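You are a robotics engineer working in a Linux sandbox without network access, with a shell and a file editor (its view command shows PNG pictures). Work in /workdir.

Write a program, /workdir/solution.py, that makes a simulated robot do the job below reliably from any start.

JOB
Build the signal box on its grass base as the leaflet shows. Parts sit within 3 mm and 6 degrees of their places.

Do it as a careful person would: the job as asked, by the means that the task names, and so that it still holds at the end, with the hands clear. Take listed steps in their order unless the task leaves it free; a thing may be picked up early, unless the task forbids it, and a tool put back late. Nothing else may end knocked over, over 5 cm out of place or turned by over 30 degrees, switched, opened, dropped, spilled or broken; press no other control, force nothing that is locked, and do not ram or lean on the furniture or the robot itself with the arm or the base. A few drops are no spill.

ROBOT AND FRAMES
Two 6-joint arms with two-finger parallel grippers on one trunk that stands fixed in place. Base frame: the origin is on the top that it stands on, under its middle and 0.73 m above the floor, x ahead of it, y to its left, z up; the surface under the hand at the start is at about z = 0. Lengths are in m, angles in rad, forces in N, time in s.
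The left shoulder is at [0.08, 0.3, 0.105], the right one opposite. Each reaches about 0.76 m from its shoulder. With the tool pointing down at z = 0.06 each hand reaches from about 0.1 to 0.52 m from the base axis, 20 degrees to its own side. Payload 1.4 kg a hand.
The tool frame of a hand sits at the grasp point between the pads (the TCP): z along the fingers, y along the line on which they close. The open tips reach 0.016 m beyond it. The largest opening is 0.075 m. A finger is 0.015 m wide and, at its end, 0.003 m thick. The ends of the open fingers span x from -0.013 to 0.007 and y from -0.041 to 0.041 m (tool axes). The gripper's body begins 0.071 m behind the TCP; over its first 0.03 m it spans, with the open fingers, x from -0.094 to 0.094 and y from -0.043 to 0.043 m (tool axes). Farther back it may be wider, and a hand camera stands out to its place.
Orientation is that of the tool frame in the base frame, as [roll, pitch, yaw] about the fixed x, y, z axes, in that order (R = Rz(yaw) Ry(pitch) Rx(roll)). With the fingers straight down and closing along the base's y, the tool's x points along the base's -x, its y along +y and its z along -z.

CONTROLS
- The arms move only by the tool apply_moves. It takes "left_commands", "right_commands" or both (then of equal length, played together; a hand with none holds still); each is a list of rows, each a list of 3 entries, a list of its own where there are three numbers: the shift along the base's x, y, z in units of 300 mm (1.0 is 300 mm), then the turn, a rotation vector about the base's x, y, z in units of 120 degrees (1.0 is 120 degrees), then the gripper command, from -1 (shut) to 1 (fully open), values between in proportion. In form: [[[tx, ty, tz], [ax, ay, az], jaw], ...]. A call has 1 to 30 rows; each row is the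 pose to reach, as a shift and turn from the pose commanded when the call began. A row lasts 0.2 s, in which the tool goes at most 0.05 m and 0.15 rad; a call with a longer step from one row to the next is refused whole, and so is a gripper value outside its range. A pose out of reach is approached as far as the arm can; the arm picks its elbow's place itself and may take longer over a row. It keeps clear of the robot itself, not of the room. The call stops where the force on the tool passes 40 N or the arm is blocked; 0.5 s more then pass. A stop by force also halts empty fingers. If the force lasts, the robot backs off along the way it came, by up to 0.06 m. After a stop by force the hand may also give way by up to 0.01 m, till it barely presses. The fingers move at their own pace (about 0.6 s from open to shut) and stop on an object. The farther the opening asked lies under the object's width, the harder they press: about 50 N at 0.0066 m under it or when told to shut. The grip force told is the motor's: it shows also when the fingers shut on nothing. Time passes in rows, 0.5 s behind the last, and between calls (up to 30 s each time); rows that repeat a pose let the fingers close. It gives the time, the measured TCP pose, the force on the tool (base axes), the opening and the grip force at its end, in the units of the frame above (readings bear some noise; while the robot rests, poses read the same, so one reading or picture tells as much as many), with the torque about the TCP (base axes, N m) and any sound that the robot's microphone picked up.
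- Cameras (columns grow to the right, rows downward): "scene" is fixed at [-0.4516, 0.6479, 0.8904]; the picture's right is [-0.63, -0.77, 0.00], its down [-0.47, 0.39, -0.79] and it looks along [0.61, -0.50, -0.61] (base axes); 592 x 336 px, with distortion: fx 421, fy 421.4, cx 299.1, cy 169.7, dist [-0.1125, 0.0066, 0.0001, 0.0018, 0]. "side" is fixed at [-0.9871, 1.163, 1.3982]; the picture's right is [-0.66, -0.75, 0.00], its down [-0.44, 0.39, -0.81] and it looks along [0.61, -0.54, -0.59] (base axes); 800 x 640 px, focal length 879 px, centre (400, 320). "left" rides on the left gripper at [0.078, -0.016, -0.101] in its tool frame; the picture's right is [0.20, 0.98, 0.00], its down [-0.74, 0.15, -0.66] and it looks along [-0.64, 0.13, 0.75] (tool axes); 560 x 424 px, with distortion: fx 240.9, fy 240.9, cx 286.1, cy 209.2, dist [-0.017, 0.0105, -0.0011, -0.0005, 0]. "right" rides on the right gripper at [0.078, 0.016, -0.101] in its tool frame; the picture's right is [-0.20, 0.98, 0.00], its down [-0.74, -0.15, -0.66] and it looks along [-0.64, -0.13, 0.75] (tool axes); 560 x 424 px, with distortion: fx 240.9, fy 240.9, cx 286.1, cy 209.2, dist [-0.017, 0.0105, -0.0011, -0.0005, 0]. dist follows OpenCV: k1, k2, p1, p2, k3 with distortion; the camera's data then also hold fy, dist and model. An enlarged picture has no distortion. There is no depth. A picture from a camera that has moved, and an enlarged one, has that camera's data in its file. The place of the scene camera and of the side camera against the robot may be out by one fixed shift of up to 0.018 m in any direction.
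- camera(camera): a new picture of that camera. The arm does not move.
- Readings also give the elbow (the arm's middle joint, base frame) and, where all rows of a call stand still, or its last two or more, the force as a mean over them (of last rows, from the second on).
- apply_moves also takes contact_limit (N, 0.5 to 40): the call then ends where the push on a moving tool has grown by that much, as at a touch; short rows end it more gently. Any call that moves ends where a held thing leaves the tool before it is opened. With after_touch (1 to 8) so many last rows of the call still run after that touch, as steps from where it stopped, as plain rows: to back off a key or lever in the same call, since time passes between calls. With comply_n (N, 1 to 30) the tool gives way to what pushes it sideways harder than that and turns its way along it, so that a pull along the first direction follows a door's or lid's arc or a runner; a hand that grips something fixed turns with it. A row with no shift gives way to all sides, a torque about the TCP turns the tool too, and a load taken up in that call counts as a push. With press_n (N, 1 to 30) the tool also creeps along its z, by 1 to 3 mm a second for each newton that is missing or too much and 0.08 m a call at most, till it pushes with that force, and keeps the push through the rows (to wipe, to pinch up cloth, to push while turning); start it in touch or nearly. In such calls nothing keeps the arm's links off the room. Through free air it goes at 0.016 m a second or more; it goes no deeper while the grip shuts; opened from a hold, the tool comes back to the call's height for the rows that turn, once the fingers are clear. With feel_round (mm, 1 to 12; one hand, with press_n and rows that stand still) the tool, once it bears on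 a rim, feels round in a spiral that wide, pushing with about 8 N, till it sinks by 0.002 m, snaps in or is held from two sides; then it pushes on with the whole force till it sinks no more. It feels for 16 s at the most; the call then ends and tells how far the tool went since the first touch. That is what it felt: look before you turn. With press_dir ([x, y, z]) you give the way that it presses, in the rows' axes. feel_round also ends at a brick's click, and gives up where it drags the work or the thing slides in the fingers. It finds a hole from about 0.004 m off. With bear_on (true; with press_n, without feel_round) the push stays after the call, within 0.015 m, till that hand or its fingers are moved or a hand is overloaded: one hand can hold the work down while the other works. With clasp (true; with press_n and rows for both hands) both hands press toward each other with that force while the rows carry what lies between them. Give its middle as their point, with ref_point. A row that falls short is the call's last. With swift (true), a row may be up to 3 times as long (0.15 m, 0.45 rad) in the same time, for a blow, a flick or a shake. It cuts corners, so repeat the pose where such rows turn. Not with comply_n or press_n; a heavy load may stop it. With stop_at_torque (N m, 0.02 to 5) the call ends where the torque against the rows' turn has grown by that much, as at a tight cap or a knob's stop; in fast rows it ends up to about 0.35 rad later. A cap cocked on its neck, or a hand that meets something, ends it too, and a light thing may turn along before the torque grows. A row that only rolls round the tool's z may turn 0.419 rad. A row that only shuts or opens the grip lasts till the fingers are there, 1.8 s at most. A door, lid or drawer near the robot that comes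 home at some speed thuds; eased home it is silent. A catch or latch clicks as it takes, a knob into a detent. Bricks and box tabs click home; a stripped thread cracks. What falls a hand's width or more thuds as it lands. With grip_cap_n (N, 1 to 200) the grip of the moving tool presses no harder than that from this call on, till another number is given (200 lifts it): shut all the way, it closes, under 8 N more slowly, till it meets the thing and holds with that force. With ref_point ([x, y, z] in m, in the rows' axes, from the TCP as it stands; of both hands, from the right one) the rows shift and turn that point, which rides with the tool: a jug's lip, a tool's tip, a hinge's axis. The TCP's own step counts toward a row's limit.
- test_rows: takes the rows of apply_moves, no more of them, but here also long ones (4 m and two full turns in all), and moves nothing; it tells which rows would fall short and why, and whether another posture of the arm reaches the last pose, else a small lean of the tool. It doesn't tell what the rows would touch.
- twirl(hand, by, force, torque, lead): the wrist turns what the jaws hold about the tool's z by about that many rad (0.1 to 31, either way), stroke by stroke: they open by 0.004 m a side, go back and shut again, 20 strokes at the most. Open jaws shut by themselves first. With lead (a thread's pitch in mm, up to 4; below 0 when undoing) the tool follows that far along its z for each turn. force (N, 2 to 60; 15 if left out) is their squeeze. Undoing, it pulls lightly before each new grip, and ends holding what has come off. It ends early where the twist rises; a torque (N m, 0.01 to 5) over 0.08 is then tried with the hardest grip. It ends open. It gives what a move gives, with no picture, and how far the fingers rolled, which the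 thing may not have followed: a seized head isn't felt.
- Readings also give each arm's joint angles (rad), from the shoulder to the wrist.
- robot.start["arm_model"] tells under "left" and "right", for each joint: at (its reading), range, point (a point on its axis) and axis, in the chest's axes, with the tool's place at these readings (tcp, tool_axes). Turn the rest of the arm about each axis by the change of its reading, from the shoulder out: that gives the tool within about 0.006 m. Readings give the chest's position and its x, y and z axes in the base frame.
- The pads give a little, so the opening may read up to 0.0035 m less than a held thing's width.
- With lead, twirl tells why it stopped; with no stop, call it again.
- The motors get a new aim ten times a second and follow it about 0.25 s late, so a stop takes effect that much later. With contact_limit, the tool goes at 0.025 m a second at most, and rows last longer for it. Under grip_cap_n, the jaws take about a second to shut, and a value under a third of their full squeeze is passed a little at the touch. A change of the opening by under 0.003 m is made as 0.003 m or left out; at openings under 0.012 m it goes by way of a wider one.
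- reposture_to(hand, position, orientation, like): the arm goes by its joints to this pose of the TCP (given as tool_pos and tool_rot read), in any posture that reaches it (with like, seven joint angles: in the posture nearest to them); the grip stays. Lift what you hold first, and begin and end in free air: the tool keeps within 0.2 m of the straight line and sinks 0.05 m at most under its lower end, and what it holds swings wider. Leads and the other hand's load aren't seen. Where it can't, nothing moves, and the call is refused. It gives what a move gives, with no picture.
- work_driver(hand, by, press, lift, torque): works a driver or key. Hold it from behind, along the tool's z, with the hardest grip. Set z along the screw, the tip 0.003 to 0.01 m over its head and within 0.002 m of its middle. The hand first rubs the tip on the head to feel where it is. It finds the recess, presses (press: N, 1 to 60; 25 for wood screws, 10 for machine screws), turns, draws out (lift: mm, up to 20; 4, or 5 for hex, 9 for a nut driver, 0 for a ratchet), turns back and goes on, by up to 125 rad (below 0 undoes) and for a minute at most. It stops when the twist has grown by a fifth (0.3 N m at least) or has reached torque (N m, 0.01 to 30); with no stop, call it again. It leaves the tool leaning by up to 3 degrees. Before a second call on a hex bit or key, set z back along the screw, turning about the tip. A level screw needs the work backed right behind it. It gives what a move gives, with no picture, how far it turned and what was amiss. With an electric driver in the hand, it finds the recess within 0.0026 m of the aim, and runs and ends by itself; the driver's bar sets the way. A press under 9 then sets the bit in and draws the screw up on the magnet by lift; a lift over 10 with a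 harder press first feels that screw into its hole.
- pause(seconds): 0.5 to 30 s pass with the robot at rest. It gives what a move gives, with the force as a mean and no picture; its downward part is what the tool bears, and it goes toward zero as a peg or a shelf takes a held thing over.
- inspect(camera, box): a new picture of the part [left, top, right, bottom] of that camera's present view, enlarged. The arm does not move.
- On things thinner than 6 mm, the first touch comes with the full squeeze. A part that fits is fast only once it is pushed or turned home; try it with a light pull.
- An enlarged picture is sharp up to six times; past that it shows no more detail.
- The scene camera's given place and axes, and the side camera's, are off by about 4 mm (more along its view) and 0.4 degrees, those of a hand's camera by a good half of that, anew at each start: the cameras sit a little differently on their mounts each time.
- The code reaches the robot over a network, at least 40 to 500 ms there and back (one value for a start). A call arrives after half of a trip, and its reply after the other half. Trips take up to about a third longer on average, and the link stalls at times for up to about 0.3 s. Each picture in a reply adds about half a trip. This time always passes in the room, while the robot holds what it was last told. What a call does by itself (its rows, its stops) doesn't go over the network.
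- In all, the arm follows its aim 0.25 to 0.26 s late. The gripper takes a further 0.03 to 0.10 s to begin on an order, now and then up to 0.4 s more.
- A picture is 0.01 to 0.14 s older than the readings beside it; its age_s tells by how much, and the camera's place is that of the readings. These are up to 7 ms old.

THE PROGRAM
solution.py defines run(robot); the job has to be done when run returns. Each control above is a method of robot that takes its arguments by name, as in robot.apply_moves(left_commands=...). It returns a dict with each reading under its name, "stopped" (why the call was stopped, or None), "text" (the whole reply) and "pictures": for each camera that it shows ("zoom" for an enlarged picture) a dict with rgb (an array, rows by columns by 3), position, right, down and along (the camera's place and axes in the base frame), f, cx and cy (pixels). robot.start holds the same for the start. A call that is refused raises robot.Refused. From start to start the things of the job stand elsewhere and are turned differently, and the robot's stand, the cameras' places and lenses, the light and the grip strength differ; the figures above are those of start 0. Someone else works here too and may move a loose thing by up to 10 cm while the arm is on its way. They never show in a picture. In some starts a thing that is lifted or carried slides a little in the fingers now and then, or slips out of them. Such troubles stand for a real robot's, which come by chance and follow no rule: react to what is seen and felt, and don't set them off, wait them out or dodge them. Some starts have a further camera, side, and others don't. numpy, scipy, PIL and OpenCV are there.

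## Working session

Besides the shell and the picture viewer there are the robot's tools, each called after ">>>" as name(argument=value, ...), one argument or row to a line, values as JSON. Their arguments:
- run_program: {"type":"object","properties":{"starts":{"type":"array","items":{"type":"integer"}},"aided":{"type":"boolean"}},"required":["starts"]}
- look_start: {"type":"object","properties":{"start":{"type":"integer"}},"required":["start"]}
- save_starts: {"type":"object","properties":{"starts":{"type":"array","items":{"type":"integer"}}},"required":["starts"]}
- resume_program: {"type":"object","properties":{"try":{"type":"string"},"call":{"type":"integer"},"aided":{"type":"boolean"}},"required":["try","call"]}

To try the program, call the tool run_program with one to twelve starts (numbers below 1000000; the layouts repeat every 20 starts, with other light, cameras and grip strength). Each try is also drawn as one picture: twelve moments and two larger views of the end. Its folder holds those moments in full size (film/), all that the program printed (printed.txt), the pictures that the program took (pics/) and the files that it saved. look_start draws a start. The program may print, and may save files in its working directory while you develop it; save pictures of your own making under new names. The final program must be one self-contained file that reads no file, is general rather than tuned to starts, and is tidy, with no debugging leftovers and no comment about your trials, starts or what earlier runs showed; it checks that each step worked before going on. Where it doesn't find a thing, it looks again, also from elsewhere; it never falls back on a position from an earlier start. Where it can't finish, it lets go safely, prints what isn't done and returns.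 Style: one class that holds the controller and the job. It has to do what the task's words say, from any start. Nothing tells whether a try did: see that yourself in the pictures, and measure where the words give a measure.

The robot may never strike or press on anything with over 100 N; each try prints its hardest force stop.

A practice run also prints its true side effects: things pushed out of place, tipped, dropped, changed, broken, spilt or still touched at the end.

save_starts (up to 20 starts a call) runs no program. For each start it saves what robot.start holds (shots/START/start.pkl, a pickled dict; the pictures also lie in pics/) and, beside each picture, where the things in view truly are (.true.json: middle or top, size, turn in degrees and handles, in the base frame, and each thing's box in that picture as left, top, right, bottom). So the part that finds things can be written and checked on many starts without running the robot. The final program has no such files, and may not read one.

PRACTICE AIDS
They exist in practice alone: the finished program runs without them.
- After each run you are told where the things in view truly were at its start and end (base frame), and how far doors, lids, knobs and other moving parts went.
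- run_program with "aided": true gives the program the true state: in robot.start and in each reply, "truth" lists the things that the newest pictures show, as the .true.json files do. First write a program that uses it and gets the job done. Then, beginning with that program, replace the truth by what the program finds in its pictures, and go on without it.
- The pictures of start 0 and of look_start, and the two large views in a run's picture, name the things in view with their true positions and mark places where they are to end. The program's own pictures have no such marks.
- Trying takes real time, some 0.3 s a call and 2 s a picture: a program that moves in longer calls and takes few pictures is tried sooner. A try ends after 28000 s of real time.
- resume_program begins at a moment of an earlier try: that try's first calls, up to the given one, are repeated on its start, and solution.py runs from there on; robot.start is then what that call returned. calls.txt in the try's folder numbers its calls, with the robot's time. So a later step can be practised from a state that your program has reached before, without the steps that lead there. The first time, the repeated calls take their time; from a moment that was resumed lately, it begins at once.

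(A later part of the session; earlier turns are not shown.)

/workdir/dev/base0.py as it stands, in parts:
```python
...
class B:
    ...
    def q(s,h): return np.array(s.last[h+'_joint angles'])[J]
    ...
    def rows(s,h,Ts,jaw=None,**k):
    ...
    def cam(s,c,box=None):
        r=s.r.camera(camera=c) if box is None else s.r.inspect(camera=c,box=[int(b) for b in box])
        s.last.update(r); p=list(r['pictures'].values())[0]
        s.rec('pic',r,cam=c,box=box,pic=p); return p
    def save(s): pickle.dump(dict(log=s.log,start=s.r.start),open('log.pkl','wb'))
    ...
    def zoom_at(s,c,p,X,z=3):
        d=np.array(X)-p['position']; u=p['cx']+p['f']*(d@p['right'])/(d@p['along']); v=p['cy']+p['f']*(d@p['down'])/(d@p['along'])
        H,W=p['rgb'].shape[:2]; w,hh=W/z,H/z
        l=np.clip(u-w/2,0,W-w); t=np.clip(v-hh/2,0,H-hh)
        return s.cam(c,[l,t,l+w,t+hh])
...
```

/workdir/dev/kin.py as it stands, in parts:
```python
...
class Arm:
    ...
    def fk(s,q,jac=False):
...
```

```bash
cd /workdir/runs/004_start10; head -40 printed.txt; ls pics
```

```text
big [-1.7   1.1   1.8  -0.04  0.43 -0.23] [-0.9, 1.7, 0.3]
0 1 err [-1.9   1.4   1.2   0.03  0.51 -0.11] moved [ 0.8  0.3 -0.6] [-0.7, 0.9, -1.0] [ 73.5  26.5 150.1 138.2 156.6  -0.5]
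0 1 err [-2.4   1.    1.    0.03  0.51 -0.11] moved [ 0.5 -0.4 -0.2] [-0.9, 1.6, -0.5] [ 73.5  26.9 149.7 138.2 156.6  -0.5]
0 1 err [-1.8  -0.1   1.4  -0.08  0.3  -0.06] moved [ 1.6 -1.1  0.4] [-1.8, 0.6, -0.9] [ 73.3  27.4 148.9 138.2 156.6  -0.5]
0 1 err [-1.2   0.    0.8  -0.    0.39  0.17] moved [ 1.6  0.1 -0.6] [-0.6, 0.7, -0.2] [ 73.   27.9 148.5 138.2 156.6  -0.5]
0 1 err [-1.8   0.2   0.7  -0.    0.39  0.17] moved [ 0.4  0.2 -0.1] [-0.7, 0.7, -0.3] [ 72.8  27.9 148.5 138.2 156.6  -0.5]
0 1 err [-2.2   0.   -0.2   0.03  0.51  0.23] moved [ 0.6 -0.2 -0.9] [-1.7, 0.6, -0.7] [ 72.8  28.3 148.2 138.2 156.6  -0.5]
0 -1 err [-1.3   0.1   0.   -0.    0.39  0.23] moved [-0.1  0.1  0.2] [0.1, -0.2, 0.1] [ 72.8  28.1 148.4 138.2 156.6  -0.5]
0 -1 err [-1.2  -0.2   0.1   0.03  0.51  0.06] moved [-0.9 -0.3  0.1] [0.8, -0.1, 0.6] [ 73.   28.1 148.5 138.2 156.6  -0.5]
0 -1 err [-0.8  -0.5   0.1   0.03  0.51 -0.06] moved [-0.6 -0.3  0. ] [1.3, -0.9, -0.2] [ 73.1  28.1 148.5 138.2 156.6  -0.5]
0 -1 err [-1.2   0.5  -0.4   0.15  0.64 -0.06] moved [-1.4  1.  -0.5] [1.8, -1.7, 0.9] [ 73.3  27.6 149.4 138.2 156.6  -0.5]
0 -1 err [-0.5   0.1  -0.4   0.19  0.68 -0.11] moved [-0.3 -0.4  0. ] [1.3, 0.1, 0.4] [ 73.5  27.6 149.4 138.2 156.6  -0.5]
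0 -1 err [-0.3   0.1  -0.1   0.11  0.6  -0.11] moved [-0.8  0.   0.3] [1.0, -0.7, 0.8] [ 73.7  27.2 149.7 138.1 156.6  -0.5]
0 -1 err [-0.7   0.    0.1   0.11  0.6  -0.23] moved [-1.4 -0.1  0.2] [1.1, -1.2, 0.3] [ 74.   26.9 149.9 138.1 156.6  -0.2]
0 -1 err [-0.8   0.   -0.3   0.19  0.68 -0.23] moved [-1.1  0.  -0.4] [0.8, -2.1, 0.4] [ 74.   26.7 150.4 138.1 156.6   0. ]
0 1 err [-1.6   0.   -0.3   0.15  0.64 -0.17] moved [0.2 0.  0. ] [0.4, -0.3, 0.8] [ 74.   26.7 150.4 137.9 156.6   0. ]
0 1 err [-1.5   0.6  -0.4   0.11  0.6  -0.06] moved [ 1.1  0.6 -0.1] [1.1, -0.5, 0.8] [ 73.7  26.7 150.4 137.9 156.6   0. ]
1 1 err [-1.1   0.1  -0.3   0.11  0.6   0.06] moved [0.4 0.5 0.1] [0.7, -1.5, -0.3] [ 73.5  26.7 150.4 137.9 156.6   0. ]
1 1 err [-0.8  -0.5  -0.4   0.11  0.52  0.17] moved [ 0.3  0.4 -0.1] [1.1, -1.2, 0.1] [ 73.3  26.7 150.4 137.9 156.6   0. ]
1 1 err [-0.9  -0.5  -0.1   0.03  0.51  0.34] moved [-0.1  1.   0.3] [2.5, -1.7, 0.7] [ 73.1  26.4 150.8 137.9 156.6  -0.2]
1 1 err [-1.3  -1.3  -0.5   0.11  0.6   0.23] moved [-0.4  0.2 -0.4] [1.2, -1.9, -0.4] [ 73.1  26.4 151.  137.7 156.6  -0.2]
1 1 err [-1.9  -0.7  -0.5   0.11  0.6   0.34] moved [-0.6  1.6  0. ] [1.9, -1.4, 0.1] [ 73.   25.8 151.7 137.5 156.6  -0.2]
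1 1 err [-1.5  -1.5  -0.3   0.11  0.6   0.46] moved [0.4 0.2 0.2] [0.9, -0.4, 0.2] [ 72.8  25.7 151.7 137.5 156.6  -0.2]
1 -1 err [-1.7  -0.4  -0.6   0.11  0.6   0.46] moved [-0.2  0.1 -0.3] [0.2, 0.1, -0.4] [ 72.8  25.7 151.8 137.5 156.6  -0.2]
1 -1 err [-1.9   0.3  -0.6   0.15  0.56  0.34] moved [-0.2 -0.3  0. ] [-0.1, 0.1, -0.8] [ 73.   25.7 151.8 137.5 156.6  -0.2]
1 -1 err [-1.4  -0.1   0.1  -0.    0.39  0.34] moved [ 0.5 -1.4  0.7] [-1.4, 0.5, -1.1] [ 73.1  25.8 151.3 137.5 156.6  -0.2]
1 -1 err [-0.7  -0.1   0.4  -0.16  0.3   0.29] moved [ 0.7 -1.   0.3] [-1.7, 0.8, -1.0] [ 73.1  26.  150.8 137.5 156.6   0. ]
1 -1 err [-0.9   0.3   0.5  -0.16  0.3   0.17] moved [-0.2 -0.6  0.1] [-1.0, 1.0, -0.2] [ 73.3  26.2 150.8 137.5 156.6   0. ]
1 -1 err [-0.6  -0.2   0.6  -0.24  0.22  0.06] moved [ 0.3 -1.5  0.1] [-0.8, 0.5, 0.5] [ 73.7  26.5 150.3 137.5 156.6   0. ]
1 -1 err [-0.9   0.3   0.1  -0.16  0.3  -0.06] moved [-0.3 -0.5 -0.5] [-0.9, 0.4, -0.1] [ 73.8  26.7 150.3 137.5 156.6   0. ]
1 -1 err [-0.3  -0.3   0.4  -0.24  0.22 -0.23] moved [ 0.6 -1.6  0.3] [-0.1, 0.4, -0.6] [ 74.2  27.1 149.6 137.5 156.6   0. ]
1 1 err [-0.2  -1.    0.5  -0.24  0.22 -0.17] moved [0.1 0.3 0.1] [0.2, -0.3, 0.3] [ 74.   27.1 149.6 137.5 156.6   0. ]
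1 1 err [-0.1  -1.4   0.4  -0.24  0.22 -0.  ] moved [ 0.1  0.6 -0.1] [0.8, 0.0, 0.6] [ 73.8  27.1 149.6 137.5 156.6   0. ]
2 1 err [-0.2  -1.4  -0.7  -0.24  0.22 -0.  ] moved [-0.1  0.  -0.1] [-0.1, -1.1, -0.4] [ 73.8  27.1 149.6 137.5 156.6   0. ]
2 1 err [ 0.   -1.1  -1.5  -0.24  0.22 -0.  ] moved [0.2 0.3 0.2] [-0.8, 0.3, 0.0] [ 73.8  27.1 149.6 137.5 156.6   0. ]
2 1 err [ 0.4  -1.   -1.6  -0.24  0.22  0.06] moved [0.4 0.1 0.9] [-0.6, 0.6, -0.2] [ 73.7  27.1 149.2 137.9 156.6   0. ]
2 1 err [ 0.8  -1.5  -0.9  -0.31  0.13  0.06] moved [ 0.4 -0.5  1.7] [0.4, 0.1, 0.2] [ 73.7  27.1 148.5 138.4 156.6   0. ]
2 1 err [ 0.4  -1.5  -1.4  -0.24  0.22 -0.  ] moved [-0.4  0.   0.5] [-1.1, 1.5, -0.1] [ 73.8  27.1 148.4 138.8 156.6   0. ]
2 1 err [ 0.4  -1.1  -1.4  -0.24  0.22  0.06] moved [0.  0.4 1. ] [-0.8, 1.3, -0.8] [ 73.7  27.1 148.  139.3 156.6   0. ]
2 -1 err [ 0.4  -0.8  -0.4  -0.16  0.3   0.06] moved [0.  0.3 0. ] [0.9, -1.4, 0.1] [ 73.7  27.1 148.  139.3 156.6   0. ]
000_left.json
000_left.png
000_right.json
000_right.png
000_scene.json
000_scene.png
000_side.json
000_side.png
062_left.json
062_left.png
063_zoom.json
063_zoom.png
064_zoom.json
064_zoom.png
065_zoom.json
065_zoom.png
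```

View /workdir/runs/004_start10/pics/062_left.png

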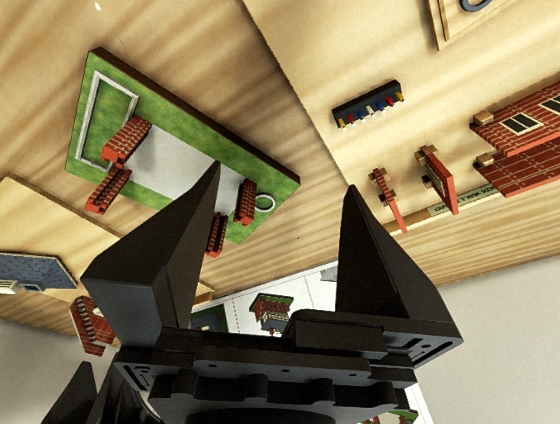

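View /workdir/runs/004_start10/pics/063_zoom.png

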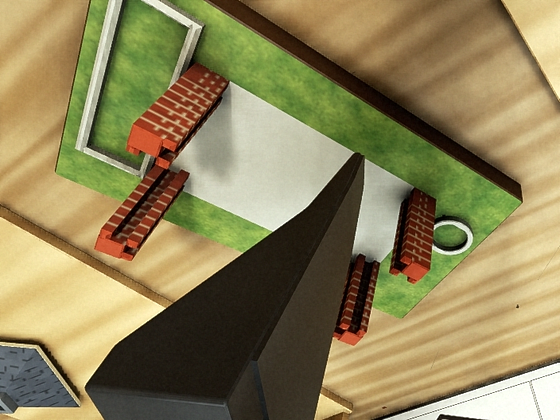

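View /workdir/runs/004_start10/pics/065_zoom.png

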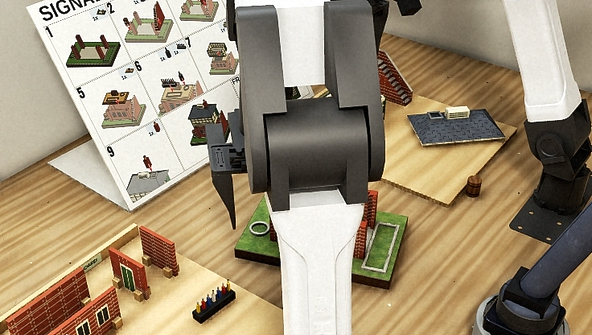

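```bash
cd /workdir/dev; cat > e2.py <<'E'
def run(robot):
    s=B(robot)
    for h,sg in(('left',1),('right',-1)):
        a=s.arm[h]; q=s.q(h); q1=np.array([-1.3 if h=='left' else 0.0,-0.5,1.4,1.2,1.57,0])
        if h=='right': q1=np.array([-0.5,-0.8,1.6,1.3,1.57,0])
        qm=q.copy(); qm[1:]=q1[1:]
        s.rows(h,[a.fk(q+(qm-q)*i/28) for i in range(1,29)])
        s.rows(h,[a.fk(qm+(q1-qm)*i/20) for i in range(1,21)])
    ps=s.cam('side')
    T={t['name']:t for t in s.last['truth']}
    for n,t in T.items():
        if 'plug' in n or 'leaflet' in n: continue
        d=np.linalg.norm(np.array(t['centre'])-ps['position'])
        z=min(6,640/(ps['f']*np.linalg.norm(t['size'])/d*1.05))
        s.zoom_at('side',ps,t['centre'],z); s.log[-1]['name']=n
    s.save()
E
cat kin.py base0.py e2.py > ../solution.py
```

```text
(no output)
```

>>> run_program(
  starts=[8,7,16,3],
  aided=true,
)

```text
start 8: the program ran to its end; ended at 32 s after 19 calls; force stops 0; side effects: none; picture: runs/005_start8/film.png
truly, at the start (base frame, m): signal box base middle [0.244, -0.049, 0.035], turned -35.0 degrees; brick staircase middle [0.396, -0.405, 0.047], turned -89.0 degrees; window wall middle [0.389, 0.287, 0.035], turned -90.0 degrees; long plain wall middle [0.442, 0.287, 0.035], turned -90.0 degrees; door wall middle [0.414, 0.193, 0.035], turned 0.0 degrees; short plain wall middle [0.414, 0.143, 0.035], turned 0.0 degrees; cabin floor middle [0.262, 0.277, 0.025], turned -87.0 degrees; lever frame middle [0.312, 0.157, 0.023], turned -96.0 degrees; iron stove middle [0.157, 0.175, 0.017], turned 71.0 degrees; glazed cabin middle [0.398, -0.275, 0.03], turned -92.0 degrees; slate roof middle [0.251, -0.281, 0.028], turned -85.0 degrees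; brick chimney middle [0.277, -0.423, 0.027], turned -111.0 degrees; water butt middle [0.132, -0.456, 0.013], turned -122.0 degrees; signal box roof board middle [0.324, -0.319, 0.013], turned -89.0 degrees; signal box wall board middle [0.334, 0.235, 0.013], turned -90.0 degrees; signal box leaflet middle [0.609, -0.1, 0.133], turned -91.0 degrees
truly, at the end (base frame, m): signal box base middle [0.244, -0.049, 0.035], turned -35.0 degrees; brick staircase middle [0.396, -0.405, 0.047], turned -89.0 degrees; window wall middle [0.389, 0.287, 0.035], turned -90.0 degrees; long plain wall middle [0.442, 0.287, 0.035], turned -90.0 degrees; door wall middle [0.414, 0.193, 0.035], turned 0.0 degrees; short plain wall middle [0.414, 0.143, 0.035], turned 0.0 degrees; cabin floor middle [0.262, 0.277, 0.025], turned -87.0 degrees; lever frame middle [0.312, 0.157, 0.023], turned -96.0 degrees; iron stove middle [0.157, 0.175, 0.017], turned 71.0 degrees; glazed cabin middle [0.398, -0.275, 0.03], turned -92.0 degrees; slate roof middle [0.251, -0.281, 0.028], turned -85.0 degrees; brick chimney middle [0.277, -0.423, 0.027], turned -111.0 degrees; water butt middle [0.132, -0.456, 0.013], turned -122.0 degrees; signal box roof board middle [0.324, -0.319, 0.013], turned -89.0 degrees

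start 7: the program ran to its end; ended at 23 s after 19 calls; force stops 0; side effects: none; picture: runs/005_start7/film.png
truly, at the start (base frame, m): signal box base middle [0.267, -0.133, 0.035], turned -111.0 degrees; brick staircase middle [0.404, -0.503, 0.047], turned -90.0 degrees; window wall middle [0.389, 0.187, 0.035], turned -90.0 degrees; long plain wall middle [0.442, 0.187, 0.035], turned -90.0 degrees; door wall middle [0.414, 0.093, 0.035], turned 0.0 degrees; short plain wall middle [0.414, 0.043, 0.035], turned 0.0 degrees; cabin floor middle [0.262, 0.177, 0.025], turned -87.0 degrees; lever frame middle [0.312, 0.057, 0.023], turned -96.0 degrees; iron stove middle [0.154, 0.136, 0.017], turned 90.0 degrees; glazed cabin middle [0.414, -0.424, 0.03], turned -5.0 degrees; slate roof middle [0.244, -0.468, 0.028], turned -107.0 degrees; brick chimney middle [0.393, -0.259, 0.007], turned -20.0 degrees; water butt middle [0.106, -0.468, 0.013], turned 88.0 degrees; signal box roof board middle [0.334, -0.415, 0.013], turned -90.0 degrees; signal box wall board middle [0.334, 0.135, 0.013], turned -90.0 degrees; signal box leaflet middle [0.621, -0.171, 0.133], turned -91.0 degrees
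truly, at the end (base frame, m): signal box base middle [0.267, -0.133, 0.035], turned -111.0 degrees; brick staircase middle [0.404, -0.503, 0.047], turned -90.0 degrees; window wall middle [0.389, 0.187, 0.035], turned -90.0 degrees; long plain wall middle [0.442, 0.187, 0.035], turned -90.0 degrees; door wall middle [0.414, 0.093, 0.035], turned 0.0 degrees; short plain wall middle [0.414, 0.043, 0.035], turned 0.0 degrees; cabin floor middle [0.262, 0.177, 0.025], turned -87.0 degrees; lever frame middle [0.312, 0.057, 0.023], turned -96.0 degrees; iron stove middle [0.154, 0.136, 0.017], turned 90.0 degrees; glazed cabin middle [0.414, -0.424, 0.03], turned -5.0 degrees; slate roof middle [0.244, -0.468, 0.028], turned -107.0 degrees; brick chimney middle [0.393, -0.259, 0.007], turned -20.0 degrees; water butt middle [0.106, -0.468, 0.013], turned 88.0 degrees; signal box roof board middle [0.334, -0.415, 0.013], turned -90.0 degrees; black plug middle [0.222, 0.628, 0.007], turned -90.0 degrees; green plug middle [0.264, 0.604, 0.007], turned -90.0 degrees

start 16: the program ran to its end; ended at 32 s after 19 calls; force stops 0; side effects: none; picture: runs/005_start16/film.png
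truly, at the start (base frame, m): signal box base middle [0.356, -0.037, 0.035], turned 9.0 degrees; brick staircase middle [0.404, -0.415, 0.047], turned -91.0 degrees; window wall middle [0.386, 0.291, 0.035], turned -93.0 degrees; long plain wall middle [0.439, 0.288, 0.035], turned -93.0 degrees; door wall middle [0.407, 0.196, 0.035], turned -3.0 degrees; short plain wall middle [0.404, 0.146, 0.035], turned -3.0 degrees; cabin floor middle [0.259, 0.288, 0.025], turned -90.0 degrees; lever frame middle [0.303, 0.165, 0.023], turned -99.0 degrees; iron stove middle [0.238, 0.085, 0.017], turned -174.0 degrees; glazed cabin middle [0.412, -0.285, 0.03], turned -94.0 degrees; slate roof middle [0.27, -0.259, 0.028], turned -136.0 degrees; brick chimney middle [0.307, -0.446, 0.027], turned -6.0 degrees; water butt middle [0.128, -0.466, 0.013], turned -84.0 degrees; signal box roof board middle [0.336, -0.325, 0.013], turned -91.0 degrees; signal box wall board middle [0.329, 0.242, 0.013], turned -93.0 degrees; signal box leaflet middle [0.619, -0.103, 0.133], turned -90.0 degrees
truly, at the end (base frame, m): signal box base middle [0.356, -0.037, 0.035], turned 9.0 degrees; brick staircase middle [0.404, -0.415, 0.047], turned -91.0 degrees; window wall middle [0.386, 0.291, 0.035], turned -93.0 degrees; long plain wall middle [0.439, 0.288, 0.035], turned -93.0 degrees; door wall middle [0.407, 0.196, 0.035], turned -3.0 degrees; short plain wall middle [0.404, 0.146, 0.035], turned -3.0 degrees; cabin floor middle [0.259, 0.288, 0.025], turned -90.0 degrees; lever frame middle [0.303, 0.165, 0.023], turned -99.0 degrees; iron stove middle [0.238, 0.085, 0.017], turned -174.0 degrees; glazed cabin middle [0.412, -0.285, 0.03], turned -94.0 degrees; slate roof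 middle [0.27, -0.259, 0.028], turned -136.0 degrees; brick chimney middle [0.307, -0.446, 0.027], turned -6.0 degrees; water butt middle [0.128, -0.466, 0.013], turned -84.0 degrees; signal box roof board middle [0.336, -0.325, 0.013], turned -91.0 degrees

start 3: the program ran to its end; ended at 29 s after 19 calls; force stops 0; side effects: none; picture: runs/005_start3/film.png
truly, at the start (base frame, m): signal box base middle [0.258, -0.019, 0.035], turned 1.0 degrees; brick staircase middle [0.362, -0.448, 0.047], turned -102.0 degrees; window wall middle [0.389, 0.287, 0.035], turned -90.0 degrees; long plain wall middle [0.442, 0.287, 0.035], turned -90.0 degrees; door wall middle [0.414, 0.193, 0.035], turned 0.0 degrees; short plain wall middle [0.414, 0.143, 0.035], turned 0.0 degrees; cabin floor middle [0.262, 0.277, 0.025], turned -87.0 degrees; lever frame middle [0.312, 0.157, 0.023], turned -96.0 degrees; iron stove middle [0.155, 0.136, 0.017], turned 164.0 degrees; glazed cabin middle [0.41, -0.357, 0.03], turned -99.0 degrees; slate roof middle [0.278, -0.291, 0.028], turned -126.0 degrees; brick chimney middle [0.405, -0.206, 0.007], turned -99.0 degrees; water butt middle [0.173, -0.443, 0.021], turned -117.0 degrees; signal box wall board middle [0.334, 0.235, 0.013], turned -90.0 degrees; signal box roof board middle [0.312, -0.347, 0.013], turned -102.0 degrees; signal box leaflet middle [0.628, -0.048, 0.133], turned -91.0 degrees
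truly, at the end (base frame, m): signal box base middle [0.258, -0.019, 0.035], turned 1.0 degrees; brick staircase middle [0.362, -0.448, 0.047], turned -102.0 degrees; window wall middle [0.389, 0.287, 0.035], turned -90.0 degrees; long plain wall middle [0.442, 0.287, 0.035], turned -90.0 degrees; door wall middle [0.414, 0.193, 0.035], turned 0.0 degrees; short plain wall middle [0.414, 0.143, 0.035], turned 0.0 degrees; cabin floor middle [0.262, 0.277, 0.025], turned -87.0 degrees; lever frame middle [0.312, 0.157, 0.023], turned -96.0 degrees; iron stove middle [0.155, 0.136, 0.017], turned 164.0 degrees; glazed cabin middle [0.41, -0.357, 0.03], turned -99.0 degrees; slate roof middle [0.278, -0.291, 0.028], turned -126.0 degrees; water butt middle [0.173, -0.443, 0.021], turned -117.0 degrees; signal box roof board middle [0.312, -0.347, 0.013], turned -102.0 degrees; green plug middle [0.264, 0.704, 0.007], turned -90.0 degrees
```

```bash
cd /workdir/dev; cat > mont.py <<'E'
import pickle,sys,numpy as np,cv2
L={s:pickle.load(open(f'../runs/005_start{s}/log.pkl','rb'))['log'] for s in (8,7,16,3)}
def get(s,n):
    for d in L[s]:
        if d.get('name')==n: return d['pic']['rgb']
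    return np.zeros((640,800,3),np.uint8)
for n in ['signal box base','brick staircase','cabin floor','glazed cabin','slate roof','signal box wall board','signal box roof board','door wall','window wall']:
    im=[get(s,n)[:640,:800] for s in L]; im=[cv2.copyMakeBorder(i,0,640-i.shape[0],0,800-i.shape[1],0) for i in im]
    cv2.imwrite('../pics/m_'+n.split()[-1]+n.split()[-2][:2]+'.png',np.vstack([np.hstack(im[:2]),np.hstack(im[2:])])[...,::-1])
rows=[]
for n in ['lever frame','iron stove','brick chimney','water butt']:
    rows.append(np.hstack([cv2.resize(get(s,n)[160:480,200:600],None,fx=1,fy=1) for s in L]))
cv2.imwrite('../pics/m_small.png',np.vstack(rows)[...,::-1])
E
python3 mont.py; ls ../pics
```

```text
m_basebo.png
m_boardro.png
m_boardwa.png
m_cabingl.png
m_floorca.png
m_roofsl.png
m_small.png
m_staircasebr.png
m_walldo.png
m_wallwi.png
scene0.png
scene1.png
```

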